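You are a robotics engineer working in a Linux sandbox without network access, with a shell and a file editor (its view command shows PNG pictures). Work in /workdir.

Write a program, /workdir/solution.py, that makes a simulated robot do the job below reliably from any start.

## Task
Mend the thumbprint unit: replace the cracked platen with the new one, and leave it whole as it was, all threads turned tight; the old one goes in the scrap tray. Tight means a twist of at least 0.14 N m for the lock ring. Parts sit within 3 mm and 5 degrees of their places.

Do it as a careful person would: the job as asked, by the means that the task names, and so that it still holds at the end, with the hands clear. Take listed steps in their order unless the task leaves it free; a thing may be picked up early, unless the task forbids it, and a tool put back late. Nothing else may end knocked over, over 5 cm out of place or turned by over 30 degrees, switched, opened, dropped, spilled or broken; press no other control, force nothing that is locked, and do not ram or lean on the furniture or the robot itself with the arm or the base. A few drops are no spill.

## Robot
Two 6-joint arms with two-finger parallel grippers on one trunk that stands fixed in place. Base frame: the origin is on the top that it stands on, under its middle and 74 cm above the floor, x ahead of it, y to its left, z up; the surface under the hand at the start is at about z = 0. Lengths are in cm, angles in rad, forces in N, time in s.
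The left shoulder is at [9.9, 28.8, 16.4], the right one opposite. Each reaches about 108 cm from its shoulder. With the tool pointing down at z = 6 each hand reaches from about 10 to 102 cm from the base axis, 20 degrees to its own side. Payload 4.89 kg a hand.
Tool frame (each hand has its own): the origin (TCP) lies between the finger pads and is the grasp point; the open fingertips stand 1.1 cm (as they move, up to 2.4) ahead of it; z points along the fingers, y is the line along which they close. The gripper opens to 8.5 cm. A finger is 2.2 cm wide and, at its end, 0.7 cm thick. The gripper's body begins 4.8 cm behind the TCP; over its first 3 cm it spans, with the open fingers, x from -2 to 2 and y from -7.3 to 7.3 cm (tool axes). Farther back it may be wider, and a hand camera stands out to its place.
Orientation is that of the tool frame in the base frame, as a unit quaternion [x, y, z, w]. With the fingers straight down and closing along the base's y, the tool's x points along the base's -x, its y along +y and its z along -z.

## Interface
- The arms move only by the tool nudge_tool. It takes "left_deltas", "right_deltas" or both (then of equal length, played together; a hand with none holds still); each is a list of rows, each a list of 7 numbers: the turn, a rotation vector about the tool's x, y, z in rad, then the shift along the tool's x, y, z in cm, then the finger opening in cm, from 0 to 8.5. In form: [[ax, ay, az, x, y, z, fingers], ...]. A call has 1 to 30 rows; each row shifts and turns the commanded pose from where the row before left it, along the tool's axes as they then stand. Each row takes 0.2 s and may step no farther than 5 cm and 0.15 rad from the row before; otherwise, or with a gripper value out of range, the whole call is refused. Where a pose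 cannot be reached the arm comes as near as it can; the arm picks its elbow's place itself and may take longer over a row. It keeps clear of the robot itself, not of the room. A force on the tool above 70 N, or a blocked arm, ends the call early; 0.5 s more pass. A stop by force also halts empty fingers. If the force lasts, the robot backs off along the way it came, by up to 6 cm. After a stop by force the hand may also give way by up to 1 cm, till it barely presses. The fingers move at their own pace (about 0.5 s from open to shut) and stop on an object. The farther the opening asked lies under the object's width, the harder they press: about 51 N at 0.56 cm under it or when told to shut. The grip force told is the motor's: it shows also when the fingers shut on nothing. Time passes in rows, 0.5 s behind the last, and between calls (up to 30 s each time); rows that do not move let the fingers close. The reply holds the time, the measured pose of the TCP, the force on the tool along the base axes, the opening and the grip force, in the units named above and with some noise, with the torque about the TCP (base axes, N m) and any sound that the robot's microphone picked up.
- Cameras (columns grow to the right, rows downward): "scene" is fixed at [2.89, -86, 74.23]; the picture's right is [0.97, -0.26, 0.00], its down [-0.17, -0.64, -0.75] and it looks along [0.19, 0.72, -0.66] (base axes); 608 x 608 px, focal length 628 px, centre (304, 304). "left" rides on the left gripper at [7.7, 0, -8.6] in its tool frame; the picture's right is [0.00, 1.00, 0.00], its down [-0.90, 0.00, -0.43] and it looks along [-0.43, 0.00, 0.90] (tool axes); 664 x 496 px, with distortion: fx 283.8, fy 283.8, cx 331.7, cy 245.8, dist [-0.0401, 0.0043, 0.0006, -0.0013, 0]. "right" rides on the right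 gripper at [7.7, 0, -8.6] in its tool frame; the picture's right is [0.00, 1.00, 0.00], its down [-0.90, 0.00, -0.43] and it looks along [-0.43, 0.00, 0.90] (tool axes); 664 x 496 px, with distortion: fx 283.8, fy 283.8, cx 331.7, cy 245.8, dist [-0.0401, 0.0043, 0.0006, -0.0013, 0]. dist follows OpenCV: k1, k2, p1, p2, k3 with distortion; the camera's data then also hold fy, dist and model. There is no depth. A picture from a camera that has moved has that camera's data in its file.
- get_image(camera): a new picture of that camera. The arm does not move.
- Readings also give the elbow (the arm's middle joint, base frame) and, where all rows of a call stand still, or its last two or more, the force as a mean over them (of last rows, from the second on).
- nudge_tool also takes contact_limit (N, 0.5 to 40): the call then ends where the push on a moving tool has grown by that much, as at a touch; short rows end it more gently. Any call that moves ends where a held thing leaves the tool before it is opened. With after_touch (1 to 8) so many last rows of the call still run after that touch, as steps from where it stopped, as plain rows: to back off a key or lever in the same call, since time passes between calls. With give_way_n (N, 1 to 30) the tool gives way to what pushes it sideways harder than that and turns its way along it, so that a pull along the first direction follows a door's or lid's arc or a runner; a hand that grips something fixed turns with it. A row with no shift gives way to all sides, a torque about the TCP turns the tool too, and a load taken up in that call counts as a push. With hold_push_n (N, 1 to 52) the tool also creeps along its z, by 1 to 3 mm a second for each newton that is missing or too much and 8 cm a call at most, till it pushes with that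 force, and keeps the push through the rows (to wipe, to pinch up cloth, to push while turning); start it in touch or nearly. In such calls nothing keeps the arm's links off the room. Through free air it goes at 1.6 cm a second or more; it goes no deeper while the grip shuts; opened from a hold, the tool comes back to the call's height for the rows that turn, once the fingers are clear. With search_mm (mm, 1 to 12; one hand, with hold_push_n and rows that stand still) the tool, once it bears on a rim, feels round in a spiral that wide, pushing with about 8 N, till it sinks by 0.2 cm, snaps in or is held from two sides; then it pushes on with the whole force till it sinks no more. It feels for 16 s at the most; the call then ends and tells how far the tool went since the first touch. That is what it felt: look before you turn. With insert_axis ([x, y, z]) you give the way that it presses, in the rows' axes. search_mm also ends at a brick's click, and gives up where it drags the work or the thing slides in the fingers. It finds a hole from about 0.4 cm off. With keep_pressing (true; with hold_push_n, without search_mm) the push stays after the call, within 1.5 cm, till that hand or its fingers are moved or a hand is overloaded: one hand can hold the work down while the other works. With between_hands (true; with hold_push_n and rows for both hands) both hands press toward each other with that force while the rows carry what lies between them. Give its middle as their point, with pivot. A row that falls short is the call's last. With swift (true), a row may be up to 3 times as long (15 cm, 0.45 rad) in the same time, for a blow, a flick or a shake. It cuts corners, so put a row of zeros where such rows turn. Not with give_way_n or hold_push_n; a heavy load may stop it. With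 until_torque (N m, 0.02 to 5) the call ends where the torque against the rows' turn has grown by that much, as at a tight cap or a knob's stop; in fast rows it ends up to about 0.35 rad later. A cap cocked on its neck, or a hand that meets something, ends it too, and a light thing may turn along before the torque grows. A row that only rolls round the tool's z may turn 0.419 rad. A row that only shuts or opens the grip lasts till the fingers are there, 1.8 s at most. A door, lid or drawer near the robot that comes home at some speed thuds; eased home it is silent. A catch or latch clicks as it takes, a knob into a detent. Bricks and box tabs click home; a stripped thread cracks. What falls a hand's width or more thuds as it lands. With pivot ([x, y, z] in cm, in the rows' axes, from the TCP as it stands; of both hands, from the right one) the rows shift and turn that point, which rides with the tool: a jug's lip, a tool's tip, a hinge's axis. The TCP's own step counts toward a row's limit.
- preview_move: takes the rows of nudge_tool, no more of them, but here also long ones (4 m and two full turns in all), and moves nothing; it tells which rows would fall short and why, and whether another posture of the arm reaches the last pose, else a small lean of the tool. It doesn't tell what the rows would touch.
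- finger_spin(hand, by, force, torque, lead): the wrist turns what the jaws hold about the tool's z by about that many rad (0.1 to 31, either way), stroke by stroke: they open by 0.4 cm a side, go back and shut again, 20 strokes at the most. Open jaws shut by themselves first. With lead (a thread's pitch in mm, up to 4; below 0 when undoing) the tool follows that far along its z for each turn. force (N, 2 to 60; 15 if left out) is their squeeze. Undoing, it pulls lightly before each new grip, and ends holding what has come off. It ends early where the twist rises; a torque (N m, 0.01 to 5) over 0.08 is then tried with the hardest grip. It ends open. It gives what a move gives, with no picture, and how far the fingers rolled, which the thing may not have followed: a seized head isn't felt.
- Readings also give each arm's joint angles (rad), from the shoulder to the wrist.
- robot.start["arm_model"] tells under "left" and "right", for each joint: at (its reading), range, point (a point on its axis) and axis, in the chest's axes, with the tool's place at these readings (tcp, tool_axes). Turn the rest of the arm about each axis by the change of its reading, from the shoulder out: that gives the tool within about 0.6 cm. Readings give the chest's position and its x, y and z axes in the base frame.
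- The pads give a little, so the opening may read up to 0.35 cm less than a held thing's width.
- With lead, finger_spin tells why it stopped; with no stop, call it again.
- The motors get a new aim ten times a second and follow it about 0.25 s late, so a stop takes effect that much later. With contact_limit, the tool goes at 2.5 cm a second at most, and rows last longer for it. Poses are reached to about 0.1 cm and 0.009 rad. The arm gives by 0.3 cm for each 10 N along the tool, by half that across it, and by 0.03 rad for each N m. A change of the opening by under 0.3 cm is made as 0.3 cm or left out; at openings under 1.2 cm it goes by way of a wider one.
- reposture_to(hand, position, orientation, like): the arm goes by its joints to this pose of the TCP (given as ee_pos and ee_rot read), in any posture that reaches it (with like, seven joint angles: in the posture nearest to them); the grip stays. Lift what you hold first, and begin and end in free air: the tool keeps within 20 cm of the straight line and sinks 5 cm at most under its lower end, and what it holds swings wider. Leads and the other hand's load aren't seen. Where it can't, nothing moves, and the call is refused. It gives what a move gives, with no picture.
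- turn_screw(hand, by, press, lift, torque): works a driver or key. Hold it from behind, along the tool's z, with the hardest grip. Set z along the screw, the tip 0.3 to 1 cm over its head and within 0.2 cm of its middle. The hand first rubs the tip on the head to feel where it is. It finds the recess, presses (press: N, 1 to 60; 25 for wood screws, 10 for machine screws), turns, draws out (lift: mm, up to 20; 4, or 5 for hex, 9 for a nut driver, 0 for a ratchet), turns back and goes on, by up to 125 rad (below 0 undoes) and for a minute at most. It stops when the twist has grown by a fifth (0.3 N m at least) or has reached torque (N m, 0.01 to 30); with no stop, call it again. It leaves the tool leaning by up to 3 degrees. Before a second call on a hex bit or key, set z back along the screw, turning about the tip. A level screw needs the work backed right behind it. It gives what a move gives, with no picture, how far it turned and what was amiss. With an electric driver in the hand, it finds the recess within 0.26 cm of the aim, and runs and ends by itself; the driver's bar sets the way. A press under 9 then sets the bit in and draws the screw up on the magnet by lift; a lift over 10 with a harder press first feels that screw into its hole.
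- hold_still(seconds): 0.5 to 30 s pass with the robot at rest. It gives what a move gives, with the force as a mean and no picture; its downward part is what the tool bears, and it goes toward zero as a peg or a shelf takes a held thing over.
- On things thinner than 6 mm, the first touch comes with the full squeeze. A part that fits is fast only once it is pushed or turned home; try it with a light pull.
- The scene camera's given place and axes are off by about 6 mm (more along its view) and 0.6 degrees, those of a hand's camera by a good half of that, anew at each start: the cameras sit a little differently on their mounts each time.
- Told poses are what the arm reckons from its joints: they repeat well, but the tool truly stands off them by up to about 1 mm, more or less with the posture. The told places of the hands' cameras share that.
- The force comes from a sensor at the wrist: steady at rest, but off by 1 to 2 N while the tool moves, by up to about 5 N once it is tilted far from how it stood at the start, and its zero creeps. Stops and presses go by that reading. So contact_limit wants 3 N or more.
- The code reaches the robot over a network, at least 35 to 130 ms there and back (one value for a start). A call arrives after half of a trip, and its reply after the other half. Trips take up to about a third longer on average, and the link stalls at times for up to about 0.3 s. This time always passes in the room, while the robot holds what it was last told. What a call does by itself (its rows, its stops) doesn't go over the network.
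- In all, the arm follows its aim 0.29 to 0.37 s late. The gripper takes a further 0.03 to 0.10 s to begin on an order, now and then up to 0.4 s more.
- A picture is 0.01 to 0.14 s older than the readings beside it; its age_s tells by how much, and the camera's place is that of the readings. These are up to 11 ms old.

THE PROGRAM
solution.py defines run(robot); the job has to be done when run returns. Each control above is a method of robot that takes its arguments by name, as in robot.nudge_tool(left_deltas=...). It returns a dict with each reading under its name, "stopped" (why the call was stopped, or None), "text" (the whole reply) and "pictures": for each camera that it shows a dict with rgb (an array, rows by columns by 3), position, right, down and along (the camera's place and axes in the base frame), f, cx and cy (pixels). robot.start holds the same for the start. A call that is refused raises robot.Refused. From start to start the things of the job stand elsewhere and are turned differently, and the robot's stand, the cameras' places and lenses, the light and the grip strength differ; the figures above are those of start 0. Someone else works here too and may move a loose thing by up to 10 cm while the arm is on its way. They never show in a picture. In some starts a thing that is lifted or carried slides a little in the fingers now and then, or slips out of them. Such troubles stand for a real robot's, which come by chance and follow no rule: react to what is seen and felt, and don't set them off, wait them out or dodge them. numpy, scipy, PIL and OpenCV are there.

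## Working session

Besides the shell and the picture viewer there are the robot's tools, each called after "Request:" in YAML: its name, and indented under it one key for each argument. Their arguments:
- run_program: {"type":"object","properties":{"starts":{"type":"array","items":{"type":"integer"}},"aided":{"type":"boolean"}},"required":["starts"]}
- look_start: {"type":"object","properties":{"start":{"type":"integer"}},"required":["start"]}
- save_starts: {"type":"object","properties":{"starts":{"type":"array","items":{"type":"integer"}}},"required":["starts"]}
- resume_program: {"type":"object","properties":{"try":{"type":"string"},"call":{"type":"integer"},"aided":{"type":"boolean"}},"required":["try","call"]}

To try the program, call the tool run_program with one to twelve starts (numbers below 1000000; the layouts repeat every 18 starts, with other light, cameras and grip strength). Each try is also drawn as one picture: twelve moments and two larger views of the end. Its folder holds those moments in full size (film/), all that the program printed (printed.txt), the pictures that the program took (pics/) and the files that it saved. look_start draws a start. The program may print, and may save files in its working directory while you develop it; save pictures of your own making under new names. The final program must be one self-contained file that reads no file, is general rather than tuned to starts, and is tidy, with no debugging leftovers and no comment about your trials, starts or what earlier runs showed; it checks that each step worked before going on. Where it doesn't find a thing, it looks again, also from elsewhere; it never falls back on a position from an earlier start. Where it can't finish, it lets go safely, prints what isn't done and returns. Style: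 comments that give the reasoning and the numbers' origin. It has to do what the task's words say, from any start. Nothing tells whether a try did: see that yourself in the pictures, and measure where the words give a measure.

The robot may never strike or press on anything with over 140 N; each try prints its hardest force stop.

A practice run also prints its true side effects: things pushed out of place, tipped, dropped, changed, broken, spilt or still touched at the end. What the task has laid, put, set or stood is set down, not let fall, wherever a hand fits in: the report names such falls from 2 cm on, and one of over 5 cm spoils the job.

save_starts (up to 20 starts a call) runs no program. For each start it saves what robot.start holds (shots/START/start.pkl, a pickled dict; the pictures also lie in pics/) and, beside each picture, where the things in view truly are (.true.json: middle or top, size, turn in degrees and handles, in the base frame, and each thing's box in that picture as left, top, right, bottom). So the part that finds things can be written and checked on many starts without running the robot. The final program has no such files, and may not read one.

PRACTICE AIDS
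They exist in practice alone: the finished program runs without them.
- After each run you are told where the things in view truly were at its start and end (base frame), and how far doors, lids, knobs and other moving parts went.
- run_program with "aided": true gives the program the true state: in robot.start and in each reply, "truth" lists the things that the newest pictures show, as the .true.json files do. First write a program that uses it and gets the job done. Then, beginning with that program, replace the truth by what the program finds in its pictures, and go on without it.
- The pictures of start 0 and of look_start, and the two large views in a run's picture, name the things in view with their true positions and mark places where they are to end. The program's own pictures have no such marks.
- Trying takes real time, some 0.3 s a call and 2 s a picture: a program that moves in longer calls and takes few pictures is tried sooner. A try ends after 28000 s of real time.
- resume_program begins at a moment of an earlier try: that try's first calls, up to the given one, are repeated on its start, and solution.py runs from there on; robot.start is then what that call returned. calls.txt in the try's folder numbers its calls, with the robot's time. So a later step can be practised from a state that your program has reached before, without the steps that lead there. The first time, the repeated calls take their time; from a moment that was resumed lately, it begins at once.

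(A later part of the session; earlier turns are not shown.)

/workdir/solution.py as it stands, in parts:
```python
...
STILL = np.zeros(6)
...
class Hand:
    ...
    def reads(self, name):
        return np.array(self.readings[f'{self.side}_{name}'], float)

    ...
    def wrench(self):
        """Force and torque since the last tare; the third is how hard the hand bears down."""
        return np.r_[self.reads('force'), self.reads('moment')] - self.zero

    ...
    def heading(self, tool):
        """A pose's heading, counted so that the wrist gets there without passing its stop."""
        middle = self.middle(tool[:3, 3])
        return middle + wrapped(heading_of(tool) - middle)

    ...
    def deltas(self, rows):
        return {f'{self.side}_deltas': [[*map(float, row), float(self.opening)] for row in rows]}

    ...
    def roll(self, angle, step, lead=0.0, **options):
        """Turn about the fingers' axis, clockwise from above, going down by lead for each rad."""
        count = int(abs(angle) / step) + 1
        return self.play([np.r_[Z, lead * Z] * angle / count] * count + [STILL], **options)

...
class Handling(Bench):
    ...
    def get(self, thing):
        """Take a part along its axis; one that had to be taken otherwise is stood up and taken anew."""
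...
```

```bash
cd /workdir && grep -v '   v0\|   v1' runs/017_start9/log.txt | cut -c1-170 | head -230
```

```text
   0.0 c0 STEP find the things
  19.4 c12 STEP measure the unit
  19.4 c13 chose 0 of 27 0.2 [19.76  2.12 22.  ] 0.98 0.0
  23.0 c17 find unit [20.1   2.34] 28.53 0.68
  23.0 c18 chose 0 of 27 0.46 [20.1   2.34 13.  ] -1.33 0.0
  29.0 c23 chose 0 of 27 0.3 [20.1   2.34 13.  ] 0.17 0.0
  33.2 c28 chose 0 of 27 0.32 [20.1   2.34 13.  ] 1.77 0.0
  37.7 c33 chose 0 of 27 0.3 [20.1   2.34 13.  ] 3.27 0.0
  42.0 c38 chose 0 of 27 0.0 [20.1   2.34 19.  ] 3.27 0.0
  44.3 c42 chose 0 of 27 0.3 [20.1   2.34 19.  ] 1.77 0.0
  48.6 c47 chose 0 of 27 0.32 [20.1   2.34 19.  ] 0.17 0.0
  53.1 c52 chose 0 of 27 0.3 [20.1   2.34 19.  ] -1.33 0.0
  57.4 c56 calibrated [ 0.22  0.13 -0.61 -0.01 -0.   -0.  ] 0.97
  57.4 c56 STEP take off the finger guide
  57.4 c57 chose 0 of 28 1.38 [20.03  2.49  8.4 ] -1.07 0.0
  59.4 c60 see unit [20.02  2.48] 28.54 1.88 [1.0]
  68.2 c67    SOUND pop
  69.9 c67 closed finger guide 5.49 [0.6 0.6 0.2]
  69.9 c68 held finger guide [ 0.01 -0.    0.  ] 0.39
  69.9 c69    SOUND snap
  71.5 c69 pull 0.01 [ 0.6  0.3 -9.5]
  73.6 c70 pull 0.01 [  2.    0.6 -13.2]
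  75.7 c71 pull 0.03 [  1.8  -2.2 -11.2]
  77.8 c72 pull 0.03 [  0.9   0.2 -12.7]
  80.0 c73 pull 0.04 [  0.2   1.2 -12. ]
  82.1 c74 pull 0.04 [ -0.4  -1.6 -14.1]
  84.2 c75 pull 0.06 [  0.3  -0.5 -14.2]
  86.3 c76 pull 0.06 [  0.4  -0.2 -14.4]
  88.4 c77 pull 0.08 [  0.4  -0.9 -14.4]
  90.5 c78 pull 0.08 [  1.3   0.2 -13.2]
  92.6 c79 TROUBLE the finger guide does not come off
  99.0 c84 chose 0 of 27 0.41 [20.02  2.48 22.  ] 0.98 0.0
 104.0 c88 find unit [19.99  2.46] 29.27 0.92
 104.0 c89 chose 0 of 18 0.46 [20.01  2.46 30.  ] -1.32 0.0
 109.8 c94 chose 0 of 18 0.3 [20.01  2.46 30.  ] 0.18 0.0
 114.2 c99 chose 0 of 18 0.32 [20.01  2.46 30.  ] 1.78 0.0
 118.7 c104 chose 0 of 18 0.3 [20.01  2.46 30.  ] 3.28 0.0
 122.9 c109    SHORT right hand would fall short row 14, 15, 16, 17 (row 14: the arm would meet the other arm; short by 0.8 cm and 0.035 rad; no clear posture reaches the
 122.9 c110 chose 1 of 27 4.09 [19.2  21.52 21.  ] -1.19 0.0
 122.9 c111    SHORT right hand would fall short row 10, 11, 12 (row 10: the arm would meet the other arm; short by 0.3 cm and 0.052 rad; no clear posture reaches the las
 134.9 c118    SHORT right hand would fall short row 15, 16, 17 (row 15: the arm would meet the other arm; short by 2.8 cm and 0.035 rad; no clear posture reaches the las
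 134.9 c119    SHORT right hand would fall short row 15, 16 (row 15: the arm would meet the other arm; short by 1.5 cm and 0.017 rad; no clear posture reaches the last po
 134.9 c120    SHORT right hand would fall short row 15, 16, 17 (row 15: the arm would meet the other arm; short by 4.1 cm and 0.035 rad; no clear posture reaches the las
 134.9 c121 chose 3 of 27 5.1 [16.89  8.58 13.  ] 0.31 0.0
 134.9 c122    SHORT right hand would fall short row 3, 4, 5, 6, 7, 8, 9, 10, 11, 12 (row 3: the arm would meet the other arm; short by 0.6 cm and 0.052 rad; another post
 134.9 c123    SHORT right hand would fall short row 4, 5, 6, 7, 8, 9, 10, 11, 12, 13, 14, 15 (row 4: the arm would meet the other arm; short by 0.0 cm and 0.052 rad; ano
 134.9 c124    SHORT right hand would fall short row 3, 4, 5, 6, 7, 8, 9, 10, 11, 12, 13, 14 (row 3: the arm would meet the other arm; short by 2.6 cm and 0.0 rad; anothe
 134.9 c125    SHORT right hand would fall short row 3, 4, 5, 6, 7, 8, 9, 10, 11, 12, 13, 14, 15 (row 3: the arm would meet the other arm; short by 2.6 cm and 0.0 rad; an
 143.7 c132 chose 0 of 27 0.32 [22.04 14.04 13.  ] 1.91 0.0
 148.2 c137 chose 0 of 27 0.3 [24.55 18.88 13.  ] 3.41 0.0
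 152.5 c141 measured finger guide [20.7  17.81 -0.3 ] [20.34 17.26 -0.12] 64.67 0.42
 152.5 c142 chose 0 of 19 7.52 [ 42.85 -22.34  33.4 ] -2.21 0.0
 179.2 c149 chose 0 of 22 5.06 [ 37.43 -22.94  25.4 ] -0.71 0.0
 186.1 c156 chose 0 of 18 5.12 [ 29.95 -28.65  17.4 ] 0.89 0.0
 190.6 c161 chose 0 of 15 6.7 [ 43.39 -28.28  33.4 ] 2.39 0.0
 198.1 c167 measured finger guide [ 40.46 -25.55   8.4 ] [ 39.05 -24.59   6.69] 70.92 0.49
 198.1 c168    SHORT right hand would fall short row 14, 15, 16 (row 14: the arm would meet the other arm; short by 5.6 cm and 0.209 rad; no clear posture reaches the las
 198.1 c169    SHORT right hand would fall short row 14, 15, 16 (row 14: the arm would meet the other arm; short by 3.0 cm and 0.105 rad; no clear posture reaches the las
 198.1 c170    SHORT right hand would fall short row 13, 14, 15, 16 (row 13: the arm would meet the other arm; short by 3.0 cm and 0.105 rad; no clear posture reaches the
 198.1 c171    SHORT right hand would fall short row 14, 15, 16 (row 14: the arm would meet the other arm; short by 2.4 cm and 0.105 rad; no clear posture reaches the las
 198.1 c172    SHORT right hand would fall short row 13, 14, 15, 16 (row 13: the arm would meet the other arm; short by 3.5 cm and 0.105 rad; no clear posture reaches the
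 198.1 c173    SHORT right hand would fall short row 15, 16 (row 15: the arm would meet the other arm; short by 4.9 cm and 0.192 rad; no clear posture reaches the last po
 198.1 c174 chose 6 of 27 7.09 [14.66 30.88 36.17] -1.07 0.0
 222.0 c180    SHORT right hand would fall short row 13, 14, 15, 16 (row 13: the arm would meet the other arm; short by 0.4 cm and 0.0 rad; no clear posture reaches the l
 222.0 c181    SHORT right hand would fall short row 14, 15, 16 (row 14: the arm would meet the other arm; short by 2.8 cm and 0.017 rad; no clear posture reaches the las
 222.0 c182    SHORT right hand would fall short row 14, 15, 16 (row 14: the arm would meet the other arm; short by 4.4 cm and 0.017 rad; no clear posture reaches the las
 222.0 c183    SHORT right hand would fall short row 15, 16 (row 15: the arm would meet the other arm; short by 4.2 cm and 0.017 rad; no clear posture reaches the last po
 222.0 c184    SHORT right hand would fall short row 13, 14, 15, 16 (row 13: the arm would meet the other arm; short by 5.0 cm and 0.017 rad; no clear posture reaches the
 222.0 c185    SHORT right hand would fall short row 14, 15, 16 (row 14: the arm would meet the other arm; short by 1.8 cm and 0.0 rad; no clear posture reaches the last 
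 222.0 c186    SHORT right hand would fall short row 15, 16 (row 15: the arm would meet the other arm; short by 4.4 cm and 0.017 rad; no clear posture reaches the last po
 222.0 c187    SHORT right hand would fall short row 13, 14, 15, 16 (row 13: the arm would meet the other arm; short by 4.9 cm and 0.017 rad; no clear posture reaches the
 222.0 c188    SHORT right hand would fall short row 15, 16 (row 15: the arm would meet the other arm; short by 0.8 cm and 0.0 rad; no clear posture reaches the last pose
 222.0 c189    SHORT right hand would fall short row 14, 15, 16 (row 14: the arm would meet the other arm; short by 5.9 cm and 0.035 rad; no clear posture reaches the las
 222.0 c190    SHORT right hand would fall short row 14, 15, 16 (row 14: the arm would meet the other arm; short by 1.9 cm and 0.017 rad; no clear posture reaches the las
 222.0 c191    SHORT right hand would fall short row 14, 15, 16 (row 14: the arm would meet the other arm; short by 4.7 cm and 0.017 rad; no clear posture reaches the las
 222.0 c192    SHORT right hand would fall short row 15, 16 (row 15: the arm would meet the other arm; short by 2.6 cm and 0.017 rad; no clear posture reaches the last po
 222.0 c193    SHORT right hand would fall short row 13, 14, 15, 16 (row 13: the arm would meet the other arm; short by 2.6 cm and 0.017 rad; no clear posture reaches the
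 222.0 c194 chose 14 of 27 8.3 [20.94 25.7  28.17] 0.43 0.0
 227.0 c199    SHORT right hand would fall short row 15, 16 (row 15: the arm would meet the other arm; short by 2.6 cm and 0.105 rad; no clear posture reaches the last po
 227.0 c200 chose 1 of 27 3.52 [18.34 23.78 28.17] 2.03 0.0
 227.0 c201    SHORT right hand would fall short row 3, 4, 5, 6, 7, 8, 9, 10, 11, 12 (row 3: the arm would meet the other arm; short by 0.2 cm and 0.07 rad; another postu
 227.0 c202    SHORT right hand would fall short row 4, 5, 6, 7, 8, 9, 10, 11 (row 4: the arm would meet the other arm; short by 0.0 cm and 0.244 rad; another posture of 
 227.0 c203    SHORT right hand would fall short row 2, 3, 4, 5, 6, 7, 8, 9, 10 (row 2: the arm would meet the other arm; short by 0.4 cm and 0.0 rad; another posture of 
 227.0 c204    SHORT right hand would fall short row 2, 3, 4, 5, 6, 7, 8, 9, 10, 11 (row 2: the arm would meet the other arm; short by 0.4 cm and 0.0 rad; another posture
 235.6 c210    SHORT right hand would fall short row 14, 15, 16 (row 14: the arm would meet the other arm; short by 1.1 cm and 0.07 rad; no clear posture reaches the last
 235.6 c211 chose 1 of 27 3.5 [20.28 28.88 28.17] 3.53 0.0
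 239.9 c215 measured finger guide [16.57 27.37 11.17] [17.94 26.48  9.87] 82.47 0.55
 239.9 c216 chose 0 of 27 0.97 [19.01  6.33 15.93] -1.32 0.0
 264.9 c222 chose 0 of 24 0.3 [16.05  1.75 15.93] 0.18 0.0
 269.2 c227 chose 0 of 27 0.32 [20.81 -1.46 15.93] 1.78 0.0
 273.7 c232 chose 0 of 27 0.3 [23.95  2.99 15.93] 3.28 0.0
 277.9 c236 measured finger guide [19.99  2.46  6.92] [19.99  2.43  5.03] 0.28 1.65
 277.9 c237 chose 0 of 28 1.34 [19.99  2.44  8.43] 3.65 0.0
 292.8 c240 see finger guide [20.02  2.44] 119.14 1.62 [0.97]
 301.1 c245 closed finger guide 5.49 [0.5 0.  0.4]
 301.1 c246 held finger guide [-0.04 -0.    0.  ] 0.37
 302.7 c247 pull 0.01 [  1.4   1.2 -12.3]
 302.7 c248    SOUND pop
 304.8 c248 pull 0.01 [ 0.5 -0.1 -0.2]
 307.5 c250 chose 0 of 342 3.42 [ 17.01 -14.     3.41] 3.26 0.01
 312.2 c254 held finger guide [-0.  0.  0.] 0.37
 318.0 c255 set finger guide [ 17.06 -13.99   0.02] 0.02
 321.1 c257 STEP undo the lock ring
 321.1 c258 chose 0 of 100 1.2 [19.99  2.46  8.75] 2.87 0.0
 325.8 c263 see unit [20.    2.42] 29.25 1.87 [0.97]
 335.7 c270 closed lock ring 4.28 [-0.6  0.9  0. ]
 335.7 c271 held lock ring [ 0.01  0.01 -0.  ] 0.18
 341.6 c276 see unit [19.98  2.44] 29.28 1.91 [1.0]
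 347.9 c281 closed lock ring 4.39 [-0.1 -0.2 -0.1]
 347.9 c282 held lock ring [-0.01  0.01  0.  ] -0.17
 352.4 c286 pressed [0.  0.  0.5] [-1.4  0.7 14.6]
 355.5 c287 loosened [ 0.3  -1.4   9.6   0.07 -0.18 -0.15]
 367.6 c295 see unit [19.98  2.43] 29.27 1.9 [1.0]
 371.9 c298 closed lock ring 4.39 [-0.1 -0.4 -0.2]
 371.9 c299 held lock ring [-0.2  -0.01  0.  ] -0.24
 375.4 c302 pressed [0.  0.  0.5] [-2.2 -3.8 13. ]
 378.5 c303 loosened [ 1.1  -1.2  12.2  -0.15  0.14 -0.05]
 390.7 c311 see unit [19.97  2.43] 29.28 1.91 [1.0]
 397.0 c316 closed lock ring 4.32 [3.2 2.1 2.6]
 397.0 c317 held lock ring [-0.23 -0.01  0.  ] -0.17
 400.5 c320 pressed [0.   0.01 0.49] [ 1.5 -0.8 13. ]
 403.6 c321 loosened [-1.3  -3.9  13.6  -0.05  0.06 -0.05]
 415.8 c329 see unit [19.97  2.42] 29.3 1.9 [1.0]
 422.1 c334 closed lock ring 4.39 [ 2.1 -4.2  3. ]
 422.1 c335 held lock ring [-0.26 -0.03 -0.  ] 0.08
 425.5 c338 pressed [0.  0.  0.5] [ 1.1 -1.9 12.9]
 428.6 c339 loosened [ 1.2  -1.5  13.2  -0.11  0.13 -0.04]
 438.2 c344 pull 0.01 [ 0.1  0.  -0.9]
 440.3 c346 chose 0 of 306 3.43 [ 30.17 -11.04   3.24] 3.08 0.0
 445.0 c350 held lock ring [ 0.32  0.03 -0.33] 0.08
 451.1 c351 set lock ring [ 30.31 -11.09   0.07] 0.04
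 454.1 c353 STEP take the cracked platen out
 454.1 c354 chose 0 of 101 0.21 [19.97  2.42  9.6 ] 3.26 0.0
 457.7 c358 see unit [19.99  2.4 ] 29.26 1.94 [1.0]
 467.5 c365 closed seal with the cracked platen 3.35 [-0.2 -0.7  0.4]
 467.5 c366 held seal with the cracked platen [-0.01 -0.    0.  ] -0.34
 469.1 c367 pull 0.01 [ 0.  -0.5 -1. ]
 471.6 c369 chose 0 of 4 0.34 [28.  3. 17.] 1.57 0.79
 476.4 c372 held seal with the cracked platen [-0.01  0.01  0.  ] -0.34
 490.5 c381 helper 2.76 0.67
 502.2 c385 STEP set the seal aside
 502.2 c386 chose 0 of 290 4.36 [35.01  9.99  2.26] 1.58 0.01
 506.7 c390 held seal [ 0.01 -0.01  0.  ] -0.34
 512.5 c391 set seal [35.05  9.99  0.09] 0.09
 515.5 c393 STEP lay the cracked platen in the tray
 523.2 c398 chose 0 of 27 5.06 [21.6  15.75 22.  ] -0.28 0.0
 527.2 c402 find scrap tray [21.49 24.24] 89.94 0.52
 527.2 c403 chose 0 of 387 9.83 [21.13 19.98  3.05] 1.3 0.01
 538.5 c407 set cracked platen [21.06 19.65  1.83] 0.44
 541.5 c410 chose 0 of 27 5.11 [21.49 16.24 22.  ] -0.25 0.0
 547.3 c415 find scrap tray [21.54 23.8 ] 90.13 0.51
 551.1 c417 STEP put in the new platen
 551.1 c418 chose 0 of 102 7.0 [ 20.91 -29.36   3.18] -0.0 0.5
 555.8 c422 see new platen [ 19.61 -28.38] -0.16 0.2 [0.15, 0.2]
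 555.8 c422 TROUBLE the new platen is not where it was
 558.6 c424 chose 0 of 27 0.2 [19.99  2.4  22.  ] 0.98 0.0
 564.0 c429 find unit [19.98  2.37] 29.23 0.98
 564.0 c430 chose 0 of 16 7.45 [ 28.05 -21.36  30.  ] -2.35 0.0
 571.2 c435 chose 0 of 18 7.09 [ 28.05 -21.36  30.  ] -0.85 0.0
 575.6 c440 chose 0 of 18 7.11 [ 28.05 -21.36  30.  ] 0.75 0.0
 580.1 c445 chose 0 of 14 7.09 [ 28.05 -21.36  30.  ] 2.25 0.0
 584.4 c450 chose 0 of 22 0.92 [ 31.37 -26.93  13.  ] -2.35 0.0
 593.9 c456 chose 0 of 27 3.16 [ 25.92 -26.78  13.  ] -0.85 0.0
 598.2 c461 chose 0 of 27 5.4 [ 33.64 -32.51  13.  ] 0.75 0.0
 602.8 c466 chose 0 of 19 1.12 [ 31.08 -32.88  13.  ] 2.25 0.0
 607.1 c470 measured new platen [ 28.46 -29.88   2.71] [ 28.54 -29.85   0.05] 0.38 1.73
 607.1 c471 chose 0 of 89 2.14 [ 28.53 -29.86   3.45] 0.63 0.0
 614.8 c475 see new platen [ 28.54 -29.87] -6.53 1.78 [0.87]
 624.9 c482 closed new platen 2.79 [0.1 0.1 0.1]
 624.9 c483 held new platen [-0.03 -0.   -0.  ] 0.38
 626.5 c484 pull 0.01 [ 0.3 -0.2 -0.4]
 630.8 c486 chose 0 of 14 1.92 [20.01  2.42  8.9 ] 0.84 0.01
 635.3 c489 held new platen [0.   0.01 0.  ] 0.38
 635.3 c489 see unit [19.99  2.38] 29.24 1.96 [1.0]
 635.3 c489 line [-0.02  0.05 -3.52]
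 639.5 c493 held new platen [ 0. -0.  0.] 0.38
 639.5 c493 see unit [19.97  2.41] 29.25 1.96 [1.0]
 639.5 c493 line [-0.04  0.02  0.01]
 654.2 c506 pressed [-0.01  0.    0.19] [-0.9 -1.9  6.5]
 654.2 c506 lowered new platen 0 [19.97  2.45  5.54]
 657.9 c510 see unit [19.96  2.39] 29.23 1.96 [1.0]
 671.4 c522 pressed [ 0.03 -0.02  0.45] [-0.4  0.8  3. ]
 671.4 c522 home new platen 0.05
 673.8 c524 STEP put in the seal
 673.8 c525 chose 0 of 96 0.01 [35.05  9.99  2.52] 0.79 0.0
 677.6 c529 see seal [35.05  9.97] -66.58 1.61 [1.0]
 686.7 c536 closed seal 3.35 [ 0.  -0.3 -0.4]
 686.7 c537 held seal [-0.07 -0.    0.  ] -0.26
 688.3 c538 pull 0.01 [ 0.9 -0.4 -0.3]
 692.6 c540 chose 0 of 15 0.08 [19.94  2.36  9.8 ] 0.9 0.0
 695.5 c543 held seal [-0. -0. -0.] -0.26
 695.5 c543 see unit [19.99  2.41] 29.26 1.96 [1.0]
 695.5 c543 line [ 0.1  -0.02 -1.04]
 700.4 c548 held seal [ 0.  0. -0.] -0.26
 700.4 c548 see unit [19.98  2.4 ] 29.23 1.96 [1.0]
 700.4 c548 line [0.04 0.06 0.01]
 724.0 c569 pressed [0.01 0.02 0.11] [-0.2 -2.6 21.5]
 724.0 c569 lowered seal 0 [20.02  2.47  7.26]
 727.9 c573 see unit [20.   2.4] 29.24 1.96 [1.0]
 749.1 c592 pressed [0.03 0.07 0.37] [-0.9 -0.5 29.9]
 749.1 c592 home seal -0.03
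 752.1 c594 STEP put in the lock ring
 752.1 c595 chose 0 of 83 0.02 [ 30.31 -11.09   3.15] 0.81 0.0
 755.7 c599 see lock ring [ 30.21 -11.08] -65.7 1.62 [0.92]
 761.2 c602 closed lock ring 4.28 [ 0.   0.  -0.2]
 761.2 c603 held lock ring [ 0.01 -0.    0.  ] 0.14
 764.9 c605 pull 0.01 [-0.1  0.3 -2.1]
 769.0 c607 chose 0 of 15 1.22 [20.    2.39  8.75] 1.29 0.0
 771.8 c610 held lock ring [-0.   -0.01  0.  ] 0.14
 771.8 c610 see unit [19.95  2.37] 29.28 1.88 [0.99]
 771.8 c610 line [-0.05 -0.05 -1.15]
 776.7 c615 held lock ring [-0.  0.  0.] 0.14
 776.7 c615 see unit [19.96  2.37] 29.28 1.91 [0.99]
 776.7 c615 line [ 0.03  0.02 -0.  ]
 799.2 c635 pressed [-0.02  0.01  0.86] [-0.7 -0.9  7.3]
 799.2 c635 lowered lock ring 0 [19.91  2.35  6.31]
 809.3 c644 pressed [ 0.   -0.01  0.61] [-1.3 -0.1  4.6]
 809.3 c644 lowered lock ring 0.08 [20.01  2.32  6.06]
 813.6 c649 see unit [20.    2.31] 29.77 1.97 [1.0]
 820.0 c654 closed lock ring 4.36 [-0.5  0.   0.1]
 820.0 c655 held lock ring [-0.01 -0.   -0.  ] 0.11
 821.2 c656 pressed [0.  0.  0.5] [-1.2 -1.2  5.6]
 846.9 c665 see unit [19.98  2.33] 29.74 1.96 [1.0]
 849.9 c667 closed lock ring 4.36 [-2.8 -2.4  0.7]
 849.9 c668 held lock ring [0.01 0.   0.  ] -0.09
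 851.1 c669 pressed [0.  0.  0.5] [-1.  -2.1  5.2]
 877.9 c678 see unit [19.98  2.32] 29.68 1.96 [1.0]
 884.2 c683 closed lock ring 4.39 [-2.5 -2.   0.5]
 884.2 c684 held lock ring [0. 0. 0.] -0.23
 886.5 c686 pressed [0.  0.  0.5] [-1.2 -2.1  7.5]
```

```bash
cd /workdir && grep -H -B1 -A3 'pop' runs/01[467]_*/log.txt | grep -v '  v0\|held\|spot\|chose' | sed 's/runs.//; s/.log.txt//' | cut -c1-130 | head -90; sed -n 66,72p runs/017_start9/calls.txt | cut -c1-250; cat dev/x1.py | head -40
```

```text
014_start0-  65.2 c47 pull finger guide 0.01 8.22 -10.5 [ 0.17 -0.06  0.01]
014_start0:  65.2 c48    SOUND pop
014_start0-  67.3 c48 pull finger guide 0.01 8.59 -0.4 [-0.01  0.   -0.01]
014_start0-  70.1 c49 lifted -0.5
014_start0-  70.1 c57 CRASH Traceback (most recent call last):
--
014_start3-  68.8 c47 pull finger guide 0.01 8.27 -11.5 [ 0.01 -0.09 -0.01]
014_start3:  68.8 c48    SOUND pop
014_start3-  71.0 c48 pull finger guide 0.01 8.69 -0.7 [ 0.01 -0.14 -0.01]
014_start3-  73.5 c49 lifted -1.0
--
014_start4-  56.2 c42 pull finger guide 0.01 8.22 -11.0 [ 0.04 -0.07  0.03]
014_start4:  56.2 c43    SOUND pop
014_start4-  58.3 c43 pull finger guide 0.01 8.6 -0.6 [-0.06  0.07  0.01]
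014_start4-  61.0 c44 lifted -0.8
--
014_start5-  57.5 c42 pull finger guide 0.01 8.23 -12.6 [ 0.05 -0.11 -0.01]
014_start5:  57.5 c43    SOUND pop
014_start5-  59.6 c43 pull finger guide 0.01 8.69 -1.0 [ 0.    0.03 -0.01]
014_start5-  62.2 c44 lifted -1.0
--
016_start0-  64.1 c47 pull finger guide 0.01 8.26 -11.4 [0.2  0.04 0.  ]
016_start0:  64.1 c48    SOUND pop
016_start0-  66.3 c48 pull finger guide 0.01 8.67 -1.2 [0.03 0.   0.  ]
016_start0-  68.8 c49 lifted -1.6
--
016_start1-  65.7 c51 pull finger guide 0.01 8.18 -11.5 [ 0.   -0.01  0.01]
016_start1:  65.7 c52    SOUND pop
016_start1-  67.8 c52 pull finger guide 0.01 8.58 -0.9 [-0.02 -0.04  0.  ]
016_start1-  70.3 c53 lifted -0.6
--
016_start10-  60.3 c47 pull finger guide 0.01 8.19 -12.4 [-0.03 -0.04 -0.02]
016_start10:  60.3 c48    SOUND pop
016_start10-  62.4 c48 pull finger guide 0.01 8.62 -0.3 [-0.07 -0.03 -0.01]
016_start10-  64.9 c49 lifted -0.6
--
016_start11-  63.1 c47 pull finger guide 0.01 8.25 -11.0 [ 0.11 -0.13 -0.04]
016_start11:  63.1 c48    SOUND pop
016_start11-  65.2 c48 pull finger guide 0.01 8.7 -0.5 [ 0.02 -0.01 -0.02]
016_start11-  67.8 c49 lifted -1.0
--
016_start12-  63.9 c47 pull finger guide 0.01 8.26 -9.9 [ 0.04 -0.08 -0.01]
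016_start12:  63.9 c48    SOUND pop
016_start12-  66.0 c48 pull finger guide 0.01 8.65 -0.5 [-0.05 -0.06  0.  ]
016_start12-  68.5 c49 lifted -0.6
--
016_start2-  65.7 c47 pull finger guide 0.01 8.25 -11.3 [ 0.05 -0.05 -0.04]
016_start2:  65.7 c48    SOUND pop
016_start2-  67.8 c48 pull finger guide 0.01 8.62 0.3 [-0.04  0.01  0.  ]
016_start2-  70.4 c49 lifted 0.3
--
016_start3-  67.5 c47 pull finger guide 0.01 8.18 -11.4 [ 0.05 -0.08  0.01]
016_start3:  67.5 c48    SOUND pop
016_start3-  69.7 c48 pull finger guide 0.01 8.55 -0.7 [ 0.06 -0.02  0.  ]
016_start3-  72.5 c49 lifted -1.1
--
016_start5-  59.8 c45 pull finger guide 0.01 8.24 -10.8 [ 0.04 -0.11  0.  ]
016_start5:  59.8 c46    SOUND pop
016_start5-  61.9 c46 pull finger guide 0.01 8.69 -0.3 [ 0.04 -0.03 -0.01]
016_start5-  64.4 c47 lifted -1.0
--
016_start6-  59.6 c43 pull finger guide 0.01 8.23 -11.2 [ 0.07 -0.08 -0.01]
016_start6:  59.6 c44    SOUND pop
016_start6-  61.8 c44 pull finger guide 0.01 8.66 -1.0 [ 0.06  0.03 -0.01]
016_start6-  64.3 c45 lifted -1.5
--
016_start7-  52.9 c37 unit [  9.85 -14.64] 131.72 1.0
016_start7:  62.4 c45    SOUND pop
016_start7-  64.2 c45 closed finger guide 5.47 39.4 [-0.7  0.6  1. ]
--
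016_start8-  52.7 c37 unit [17.42 -5.82] 106.71 0.76
016_start8:  62.6 c45    SOUND pop
016_start8-  64.5 c45 closed finger guide 5.48 43.4 [-0.1 -0.5 -0.3]
--
016_start9-  63.9 c47 pull finger guide 0.01 8.26 -11.8 [ 0.06 -0.11 -0.01]
016_start9:  63.9 c48    SOUND pop
016_start9-  66.0 c48 pull finger guide 0.01 8.59 -0.5 [-0.04 -0.01 -0.02]
016_start9-  68.7 c49 lifted -1.5
--
017_start0-  72.4 c69 pull 0.01 [  0.4  -3.6 -10.9]
017_start0:  72.4 c70    SOUND pop
017_start0-  74.5 c70 pull 0.01 [ 0.8 -1.7  0.1]
--
017_start4-  70.6 c71 pull 0.01 [  1.6   2.5 -10.9]
017_start4:  70.6 c72    SOUND pop
017_start4-  72.7 c72 pull 0.01 [-0.2  0.1  0.1]
--
017_start9-  59.4 c60 see unit [20.02  2.48] 28.54 1.88 [1.0]
017_start9:  68.2 c67    SOUND pop
017_start9-  69.9 c67 closed finger guide 5.49 [0.6 0.6 0.2]
66 68.2 s nudge_tool
67 69.9 s nudge_tool
68 70.0 s get_image
69 71.5 s nudge_tool
70 73.6 s nudge_tool
71 75.7 s nudge_tool
72 77.8 s nudge_tool

def run(robot):
    def show(tag, r):
        print(tag, np.round(r['right_ee_pos'], 2), np.round(r['right_force'], 1), r['right_finger_gap'], (r.get('stopped') or '')[:40], [r[k] for k in r if 'sound' in k])
    def do(tag, rows, g, **kw):
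        r = robot.nudge_tool(right_deltas=[row + [g] for row in rows], **kw); show(tag, r); return r
    Z0 = [0]*6
    do('narrow', [Z0, Z0], 3.0)
    r = do('touch', [[0,0,0,0,0,0.15]]*20, 3.0, contact_limit=4)
    for k in range(11):
        r = do('push', [[0,0,0,0,0,0.15], Z0], 3.0)
    r = do('back', [[0,0,0,0,0,-0.5]]*5+[Z0], 3.0)
    r = do('touch', [[0,0,0,0,0,0.15]]*20, 3.0, contact_limit=4)
    g = robot.get_image(camera='right')
    for t in g.get('truth') or []:
        if t['name'] in ('thumbprint unit', 'finger guide'): print(t)
```

```bash
cd /workdir && grep -A12 'STEP lay the' runs/017_start0/log.txt | cut -c1-170; grep -A9 'STEP lay the' runs/017_start9/log.txt | cut -c1-100;  grep -h 'tighten\|snug\|home\|lowered' runs/017_start*/log.txt | cut -c1-110
```

```text
 285.6 c215 STEP lay the cracked platen in the tray
 293.2 c220 chose 0 of 27 5.12 [29.61 28.99 22.  ] 0.02 0.0
 297.6 c224   v031 l [29.65 29.03 22.02] 0.02 unit15.6,0.4,0.0/y-126 plat24.9,-15.1,0.0 seal30.0,9.0,0.0 guid31.9,-2.9,0.0/y-126 old31.0,29.1,18.8/t90 tray22.0,29.0,0.0
 297.6 c224 find scrap tray [21.52 28.93] 90.05 0.64
 297.6 c225 chose 0 of 387 11.84 [23.71 27.54  3.12] 1.98 0.18
 309.4 c229 set cracked platen [23.72 27.41  1.82] 0.46
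 312.5 c232 chose 0 of 27 5.19 [29.52 28.93 22.  ] 0.01 0.0
 319.1 c237   v032 l [29.58 28.97 21.91] 0.02 unit15.6,0.4,0.0/y-126 plat24.9,-15.1,0.0 seal30.0,9.0,0.0 guid31.9,-2.9,0.0/y-126 old23.6,29.1,-0.1/t90 tray22.6,29.0,0.0
 319.1 c237 find scrap tray [22.12 29.02] 91.5 0.73
 321.9 c239 STEP put in the new platen
 321.9 c240 chose 0 of 90 0.0 [ 24.23 -15.41   3.4 ] 0.0 0.0
 327.2 c244   v033 r [ 24.27 -15.45   7.21] 0.01 unit15.6,0.4,0.0/y-126 plat24.9,-15.1,0.0 seal30.0,9.0,0.0 guid31.9,-2.9,0.0/y-126 old23.6,29.1,-0.1/t90 tray22.6,29.0,0.
 327.2 c244 see new platen [ 24.96 -15.06] -5.42 1.81 [0.25, 0.89]
 515.5 c393 STEP lay the cracked platen in the tray
 523.2 c398 chose 0 of 27 5.06 [21.6  15.75 22.  ] -0.28 0.0
 527.2 c402   v054 l [21.54 15.8  22.03] -0.27 unit20.0,2.4,0.0/y-151 plat20.4,-27.5,0.0 seal35.1,10
 527.2 c402 find scrap tray [21.49 24.24] 89.94 0.52
 527.2 c403 chose 0 of 387 9.83 [21.13 19.98  3.05] 1.3 0.01
 538.5 c407 set cracked platen [21.06 19.65  1.83] 0.44
 541.5 c410 chose 0 of 27 5.11 [21.49 16.24 22.  ] -0.25 0.0
 547.3 c415   v055 l [21.51 16.18 21.99] -0.25 unit20.0,2.4,0.0/y-151 plat20.4,-27.5,0.0 seal35.1,10
 547.3 c415 find scrap tray [21.54 23.8 ] 90.13 0.51
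 551.1 c417 STEP put in the new platen
 365.3 c276 lowered new platen 0 [15.68  0.36  5.51]
 382.9 c292 home new platen 0.04
 437.8 c340 lowered seal 0 [15.7   0.39  7.27]
 468.0 c367 home seal -0.04
 514.0 c406 lowered lock ring 0 [15.66  0.38  7.98]
 534.4 c424 lowered lock ring 0.08 [15.63  0.33  6.35]
 543.3 c432 lowered lock ring 0.08 [15.57  0.36  6.01]
 673.1 c497 snug [15.64  0.37  5.56] [-0.3  -0.1   1.3   0.03 -0.01  0.05]
 682.6 c508 tighten 0.08
 683.8 c509 tighten -0.05
 684.9 c510 tighten -0.08
 686.0 c511 tighten 0.06
 687.1 c512 tighten 0.5
 706.0 c529 home lock ring -0.04
 770.5 c585 lowered finger guide 0 [15.61  0.33  5.47]
 794.0 c606 home finger guide -0.03
 343.6 c270 lowered new platen 0 [24.03  1.76  5.5 ]
 358.2 c284 home new platen 0.05
 407.8 c329 lowered seal 0 [24.01  1.75  7.28]
 434.6 c354 home seal -0.04
 490.7 c403 lowered lock ring 0 [23.94  1.76  6.02]
 619.7 c467 snug [23.96  1.64  5.52] [ 0.8   0.9   0.4  -0.06  0.08 -0.16]
 630.7 c479 tighten 0.82
 651.4 c498 home lock ring -0.06
 716.4 c556 lowered finger guide 0 [23.98  1.7   5.13]
 744.6 c581 home finger guide -0.06
 654.2 c506 lowered new platen 0 [19.97  2.45  5.54]
 671.4 c522 home new platen 0.05
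 724.0 c569 lowered seal 0 [20.02  2.47  7.26]
 749.1 c592 home seal -0.03
 799.2 c635 lowered lock ring 0 [19.91  2.35  6.31]
 809.3 c644 lowered lock ring 0.08 [20.01  2.32  6.06]
 935.5 c707 snug [19.96  2.28  5.6 ] [-0.6   0.3   0.4  -0.01 -0.09 -0.1 ]
 949.6 c722 tighten 0.21
 950.7 c723 tighten 0.26
 971.4 c742 home lock ring -0.03
1034.3 c797 lowered finger guide 0 [19.84  2.23  5.55]
1062.2 c822 home finger guide -0.05
```

```bash
cd /workdir && grep -B12 -A10 'snug' runs/017_start0/log.txt | grep -v '  v0' | cut -c1-130; sed -n 488,514p runs/017_start0/calls.txt | tr '\n' ';'
cat > dev/x2.py <<'E'

def note(*a): pass
def run(robot):
    np.set_printoptions(precision=2, suppress=True, linewidth=200)
    hand = Hand(robot, 'right', dict(robot.start)); hand.opening = 0
    h0 = hand.heading(hand.pose)
    def show(tag):
        print(f'{hand.heading(hand.pose) - h0:.3f}:{hand.reads("moment")[2]:.2f}', end=' ')
    show('')
    for k in range(40):
        hand.roll(-0.015, 0.05, 0.024); show('')
    print('\nagain')
    for k in range(60):
        hand.roll(0.015, 0.05, 0.024); show('')
        if hand.reads('moment')[2] > 0.4: break
    print('\nundo')
    for k in range(30):
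        hand.roll(-0.015, 0.05, 0.024); show('')
E
cat dev/src/[abc]_*.py dev/x2.py > solution.py
```

```text
 616.2 c469 see unit [15.57  0.41] 53.77 1.94 [1.0]
 622.5 c474 closed lock ring 4.39 [ 0.  -0.2 -0.3]
 622.5 c475 held lock ring [-0.03  0.01  0.  ] -0.25
 624.9 c477 pressed [0.   0.   0.49] [-1.4 -2.7  8. ]
 649.9 c486 see unit [15.55  0.37] 53.75 1.93 [1.0]
 656.2 c491 closed lock ring 4.32 [0.  0.1 0.5]
 656.2 c492 held lock ring [-0.05  0.01  0.  ] 0.09
 657.4 c493 pressed [0.  0.  0.5] [ 0.  -0.3  3. ]
 670.9 c497    STOP stopped in row 6 (right hand): the torque grew by the amount asked; the commanded pose is now the measured one
 673.1 c497 snug [15.64  0.37  5.56] [-0.3  -0.1   1.3   0.03 -0.01  0.05]
 676.2 c502 see unit [15.56  0.37] 53.68 1.9 [0.95]
 678.1 c503 closed lock ring 4.39 [-1.3  0.2  1.1]
 678.1 c504 held lock ring [-0.03 -0.01  0.  ] -0.33
 681.5 c507 pressed [0.  0.  0.5] [ 1.  -3.3 11.6]
 682.6 c508 tighten 0.08
 683.8 c509 tighten -0.05
 684.9 c510 tighten -0.08
 686.0 c511 tighten 0.06
488 652.2 s nudge_tool;489 653.3 s nudge_tool;490 654.5 s nudge_tool;491 656.2 s nudge_tool;492 656.3 s get_image;493 657.4 s nudge_tool;494 657.5 s preview_move;495 664.2 s nudge_tool;496 670.9 s nudge_tool;497 673.1 s nudge_tool;498 673.1 s preview_move;499 673.2 s preview_move;500 674.3 s nudge_tool;501 676.2 s nudge_tool;502 676.3 s get_image;503 678.1 s nudge_tool;504 678.1 s get_image;505 679.3 s nudge_tool;506 680.4 s nudge_tool;507 681.5 s nudge_tool;508 682.6 s nudge_tool;509 683.8 s nudge_tool;510 684.9 s nudge_tool;511 686.0 s nudge_tool;512 687.1 s nudge_tool;513 688.3 s nudge_tool;514 689.8 s nudge_tool;
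```

Request:
resume_program:
  try: "017_start0"
  call: 512
  aided: true

```text
start 0: the program ran to its end; ended at 811 s after 110 calls; force stops 0; side effects: tr ring is still touched; picture: runs/018_start0/film.png
truly, at the start (base frame, cm): thumbprint unit middle [15.6, 0.4, 3.2], turned -126.0 degrees; platen middle [24.9, -15.1, 1.6], turned -26.0 degrees; finger guide middle [15.6, 0.4, 6.9], turned -126.0 degrees; cracked platen middle [15.6, 0.4, 7.1], turned -126.0 degrees; scrap tray top [22.0, 29.0, 0.4], turned -90.0 degrees; leaflet middle [50.8, -33.1, 13.3], turned -89.0 degrees
truly, at the end (base frame, cm): thumbprint unit middle [15.5, 0.3, 3.2], turned -126.0 degrees; platen middle [15.5, 0.3, 7.1], turned -39.0 degrees; lock ring middle [15.5, 0.3, 7.0], turned -36.0 degrees; finger guide middle [31.9, -2.9, 1.9], turned -126.0 degrees; scrap tray middle [22.6, 29.0, 1.4], turned -89.0 degrees
0.000:0.50 0.002:0.02 0.002:-0.26 0.022:-0.25 0.030:-0.25 0.050:-0.27 0.066:-0.26 0.076:-0.26 0.097:-0.26 0.111:-0.26 0.121:-0.25 0.141:-0.24 0.152:-0.25 0.172:-0.23 0.185:-0.21 0.205:-0.20 0.217:-0.20 0.229:-0.19 0.248:-0.18 0.261:-0.19 0.274:-0.17 0.294:-0.17 0.305:-0.15 0.325:-0.15 0.338:-0.14 0.352:-0.12 0.366:-0.12 0.384:-0.11 0.400:-0.10 0.415:-0.09 0.430:-0.08 0.447:-0.07 0.461:-0.06 0.478:-0.06 0.495:-0.05 0.506:-0.04 0.525:-0.04 0.534:-0.03 0.552:-0.04 0.566:-0.05 0.585:-0.04 
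again
0.569:0.02 0.555:0.02 0.539:0.03 0.525:0.03 0.509:0.01 0.496:0.02 0.481:0.03 0.465:0.05 0.450:0.05 0.435:0.07 0.420:0.07 0.405:0.09 0.393:0.10 0.379:0.10 0.363:0.11 0.349:0.12 0.336:0.13 0.322:0.13 0.305:0.15 0.289:0.15 0.277:0.16 0.257:0.17 0.246:0.17 0.234:0.17 0.217:0.18 0.200:0.19 0.188:0.20 0.173:0.21 0.155:0.23 0.147:0.23 0.128:0.23 0.112:0.25 0.100:0.24 0.081:0.24 0.066:0.23 0.057:0.24 0.036:0.24 0.026:0.24 0.009:0.23 0.002:0.47 
undo
0.002:0.27 0.003:-0.24 0.020:-0.26 0.030:-0.26 0.050:-0.25 0.066:-0.26 0.081:-0.27 0.091:-0.25 0.110:-0.26 0.127:-0.24 0.137:-0.23 0.155:-0.24 0.172:-0.24 0.185:-0.23 0.205:-0.22 0.216:-0.21 0.229:-0.21 0.251:-0.19 0.263:-0.18 0.275:-0.17 0.294:-0.17 0.306:-0.16 0.325:-0.15 0.338:-0.13 0.352:-0.12 0.366:-0.12 0.381:-0.12 0.400:-0.10 0.415:-0.10 0.432:-0.09
```

```bash
cd /workdir && cat > dev/x2.py <<'E'

def note(*a): pass
def run(robot):
    np.set_printoptions(precision=2, suppress=True, linewidth=200)
    hand = Hand(robot, 'right', dict(robot.start)); hand.opening = 0
    p0 = hand.pose
    def do(tag, rows, **kw):
        r = robot.nudge_tool(**hand.deltas(rows), **kw); hand.readings.update(r)
        d = np.linalg.inv(p0) @ hand.pose
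        print(tag, d[:3, 3], np.round(Rotation.from_matrix(d[:3, :3]).as_rotvec(), 3), hand.wrench, [r[k] for k in r if 'sound' in k])
        return any('sound' in k for k in r)
    def truth():
        for t in robot.get_image(camera='right').get('truth') or []:
            if t['name'] in ('thumbprint unit', 'finger guide'): print('   ', t['name'], t['centre'], t['tilt'], t['foot_top_z'])
    do('now', [STILL]); truth()
    piv = [0, 0, 3.4]
    for s in (0.015, 0.015, -0.03, -0.015, -0.015, 0.03):
        do(f'X {s}', [np.r_[s * X, 0, 0, 0], STILL], pivot=piv)
    truth()
    do('down', [np.r_[0, 0, 0, 0.2 * Z], STILL])
    for s in (0.015, 0.015, -0.03, -0.015, -0.015, 0.03):
        if do(f'X {s}', [np.r_[s * X, 0, 0, 0], STILL], pivot=piv): break
    truth()
    for s in (0.015, 0.015, -0.03, -0.015, -0.015, 0.03):
        if do(f'Z {s}', [np.r_[s * Z, 0, 0, 0], STILL], pivot=piv): break
    truth()
E
cat dev/src/[abc]_*.py dev/x2.py > solution.py
```

```text
(no output)
```

Request:
resume_program:
  try: "017_start9"
  call: 69
  aided: true

```text
start 9: the program ran to its end; ended at 94 s after 24 calls; force stops 0; side effects: tr guide is still touched; picture: runs/019_start9/film.png
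truly, at the start (base frame, cm): thumbprint unit middle [20.0, 2.5, 3.2], turned -152.0 degrees; platen middle [20.4, -27.5, 1.6], turned 141.0 degrees; finger guide middle [20.0, 2.5, 6.9], turned -152.0 degrees; cracked platen middle [20.0, 2.5, 7.1], turned -152.0 degrees; scrap tray top [22.0, 24.0, 0.4], turned -90.0 degrees; leaflet middle [50.2, -36.8, 13.3], turned -92.0 degrees; scrap tray middle [22.0, 24.0, 1.4], turned -90.0 degrees
truly, at the end (base frame, cm): thumbprint unit middle [20.0, 2.5, 3.2], turned -151.0 degrees; platen middle [20.4, -27.5, 1.6], turned 141.0 degrees; lock ring middle [20.0, 2.5, 7.0], turned -151.0 degrees; finger guide middle [20.0, 2.5, 6.9], turned -151.0 degrees; cracked platen middle [20.0, 2.5, 7.1], turned -151.0 degrees; scrap tray middle [22.0, 24.0, 1.4], turned -90.0 degrees
now [ 0. -0.  0.] [0. 0. 0.] [ -0.2   -0.2  -10.2   -0.01  -0.04  -0.03] []
    thumbprint unit [20.0, 2.4, 3.2] 0 [0.0, 6.3]
    finger guide [20.0, 2.4, 7.0] 0 [5.1, 8.9]
X 0.015 [-0.01  0.08 -0.05] [0.01 0.   0.  ] [ -1.7   -1.3  -11.4    0.23  -0.28  -0.02] []
X 0.015 [-0.01  0.13 -0.08] [0.02 0.   0.  ] [-0.2  -0.4  -9.9   0.28 -0.41 -0.03] []
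X -0.03 [-0.03  0.01  0.01] [0. 0. 0.] [ -0.2   0.  -12.3   0.1  -0.2   0. ] []
X -0.015 [-0.02 -0.   -0.  ] [ 0.  0. -0.] [  1.3   -1.7  -12.2    0.02   0.29   0.03] []
X -0.015 [-0.01 -0.08 -0.07] [-0.01  0.   -0.01] [  1.5   -1.2  -10.2   -0.06   0.49   0.05] []
X 0.03 [-0.01  0.03  0.01] [ 0.    0.   -0.01] [ -0.3   -0.8  -13.2    0.19  -0.19  -0.03] []
    thumbprint unit [20.0, 2.5, 3.2] 0 [0.0, 6.3]
    finger guide [20.0, 2.5, 7.0] 0 [5.1, 8.9]
down [-0.01  0.03  0.01] [ 0.    0.   -0.01] [-1.1  -1.8  -6.6   0.23 -0.2  -0.04] []
X 0.015 [-0.01  0.03  0.01] [ 0.    0.   -0.01] [-1.1  -1.2  -7.5   0.37 -0.5  -0.05] []
X 0.015 [ 0.01  0.11 -0.04] [ 0.01  0.   -0.01] [-0.2   0.1  -6.6   0.37 -0.66 -0.04] []
X -0.03 [0.01 0.03 0.04] [ 0.    0.   -0.01] [ 0.5   0.1  -6.5   0.   -0.1  -0.02] []
X -0.015 [0.01 0.04 0.05] [ 0.    0.   -0.01] [ 0.1  -0.4  -5.5   0.03  0.1   0.02] []
X -0.015 [ 0.01 -0.06 -0.04] [-0.01  0.   -0.01] [ 2.8   1.5  -4.2  -0.09  0.62 -0.01] []
X 0.03 [-0.01  0.03  0.04] [ 0.    0.   -0.01] [ 1.4   0.3  -6.1  -0.01  0.13 -0.04] []
    thumbprint unit [20.0, 2.5, 3.2] 0 [0.0, 6.3]
    finger guide [20.0, 2.5, 6.9] 0 [5.0, 8.9]
Z 0.015 [-0.01  0.03  0.04] [ 0.    0.   -0.01] [ 0.9   0.   -6.2  -0.03  0.01  0.52] []
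Z 0.015 [-0.01  0.02  0.04] [0.   0.   0.01] [ 0.4  -0.9  -5.8   0.05  0.    0.56] []
Z -0.03 [-0.01  0.02  0.04] [0.   0.   0.01] [ 0.1   0.   -6.2   0.    0.01 -0.23] []
Z -0.015 [-0.01  0.02  0.04] [0. 0. 0.] [-0.1  -0.3  -6.4  -0.01  0.   -0.63] []
Z -0.015 [-0.02  0.01  0.04] [ 0.    0.   -0.02] [ 0.5   0.4  -6.7  -0.05  0.08 -0.61] []
Z 0.03 [-0.02  0.01  0.04] [ 0.    0.   -0.02] [ 0.9  -0.1  -6.6  -0.06  0.04  0.46] []
    thumbprint unit [20.0, 2.5, 3.2] 0 [0.0, 6.3]
    finger guide [20.0, 2.5, 6.9] 0 [5.0, 8.9]
```

```bash
cd /workdir && cat > dev/x2.py <<'E'

def note(*a): pass
def run(robot):
    np.set_printoptions(precision=2, suppress=True, linewidth=200)
    hand = Hand(robot, 'right', dict(robot.start)); hand.opening = 0
    p0 = hand.pose
    def do(tag, rows, **kw):
        r = robot.nudge_tool(**hand.deltas(rows), **kw); hand.readings.update(r)
        d = np.linalg.inv(p0) @ hand.pose
        print(tag, d[:3, 3], hand.wrench, [r[k] for k in r if 'sound' in k])
        return any('sound' in k and 'pop' in str(r[k]) for k in r)
    def truth():
        for t in robot.get_image(camera='right').get('truth') or []:
            if t['name'] in ('thumbprint unit', 'finger guide'): print('   ', t['name'], t['centre'], t['tilt'], t['foot_top_z'])
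    do('down', [np.r_[0, 0, 0, 0.4 * Z], STILL])
    hand.opening = 7.2; do('open', [STILL])
    hand.opening = 0; do('shut', [STILL])
    for k in range(9):
        if do('pull', [np.r_[0, 0, 0, -0.1 * Z], STILL]): return
        if hand.wrench[2] < -16: break
    truth()
    do('down', [np.r_[0, 0, 0, 0.15 * Z], STILL])
    for s in (0.005, 0.005, 0.005, -0.015, -0.005, -0.005, -0.005, 0.015):
        if do(f'X {s}', [np.r_[s * X, 0, 0, 0], STILL], pivot=[0, 0, 3.4]): break
    truth()
E
cat dev/src/[abc]_*.py dev/x2.py > solution.py
```

```text
(no output)
```

Request:
resume_program:
  try: "017_start9"
  call: 69
  aided: true

```text
start 9: the program ran to its end; ended at 95 s after 21 calls; force stops 0; side effects: tr guide is still touched; picture: runs/020_start9/film.png
truly, at the start (base frame, cm): thumbprint unit middle [20.0, 2.5, 3.2], turned -152.0 degrees; platen middle [20.4, -27.5, 1.6], turned 141.0 degrees; finger guide middle [20.0, 2.5, 6.9], turned -152.0 degrees; cracked platen middle [20.0, 2.5, 7.1], turned -152.0 degrees; scrap tray top [22.0, 24.0, 0.4], turned -90.0 degrees; leaflet middle [50.2, -36.8, 13.3], turned -92.0 degrees; scrap tray middle [22.0, 24.0, 1.4], turned -90.0 degrees
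truly, at the end (base frame, cm): thumbprint unit middle [20.0, 2.4, 3.2], turned -151.0 degrees; lock ring middle [20.0, 2.4, 7.0], turned -151.0 degrees; finger guide middle [20.0, 2.4, 7.4], turned -152.0 degrees; cracked platen middle [20.0, 2.4, 7.1], turned -151.0 degrees; scrap tray top [22.0, 24.0, 0.4], turned -90.0 degrees; scrap tray middle [22.0, 24.0, 1.4], turned -90.0 degrees
down [-0.01  0.    0.03] [-0.1  -1.   -0.1  -0.02 -0.03 -0.03] []
open [0.07 0.   0.04] [-0.3   0.   -0.2   0.   -0.03 -0.03] []
shut [ 0.07 -0.02  0.01] [-0.6   0.    0.1   0.01 -0.04 -0.31] []
pull [ 0.07 -0.02  0.01] [ 0.1   0.5  -3.2   0.05 -0.04 -0.3 ] []
pull [ 0.07 -0.02  0.01] [ 0.1   0.6  -6.5   0.04 -0.05 -0.26] []
pull [ 0.06 -0.01  0.01] [  0.2    0.6  -10.     0.05  -0.04  -0.3 ] []
pull [ 0.06 -0.03  0.01] [  0.     0.3  -13.1    0.02  -0.02  -0.14] []
pull [ 0.05 -0.02 -0.01] [ -0.4    0.2  -15.6   -0.01  -0.06  -0.02] []
pull [ 0.05 -0.03 -0.05] [ -0.1    0.1  -15.6    0.    -0.02  -0.03] []
pull [ 0.02 -0.03 -0.2 ] [  0.1   -0.2  -19.3    0.05   0.01  -0.04] []
    thumbprint unit [20.0, 2.4, 3.4] 0 [0.2, 6.5]
    finger guide [20.0, 2.4, 7.2] 0 [5.2, 9.1]
down [ 0.05  0.02 -0.06] [  0.2   -0.6  -19.     0.1    0.02  -0.01] []
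X 0.005 [ 0.05  0.   -0.09] [  0.    -0.7  -19.     0.13  -0.02   0.  ] []
X 0.005 [ 0.05  0.   -0.09] [  0.    -0.6  -18.8    0.11  -0.02  -0.01] []
X 0.005 [ 0.06  0.02 -0.48] [ 0.1  -0.1   0.2   0.01  0.01 -0.02] []
X -0.015 [ 0.08  0.03 -0.5 ] [ 0.5   0.4   0.4  -0.07  0.07 -0.02] []
X -0.005 [ 0.08  0.03 -0.5 ] [ 0.3   0.6   0.5  -0.08  0.07 -0.02] []
X -0.005 [ 0.07  0.02 -0.52] [ 0.1  -0.2   0.6  -0.03  0.06  0.  ] []
X -0.005 [ 0.07 -0.04 -0.5 ] [ 0.1   0.   -0.5   0.01  0.   -0.03] []
X 0.015 [ 0.08 -0.03 -0.48] [-0.2  -0.1  -0.1   0.01 -0.04 -0.02] []
    thumbprint unit [20.0, 2.4, 3.2] 0 [0.0, 6.3]
    finger guide [20.0, 2.4, 7.4] 0 [5.5, 9.4]
```

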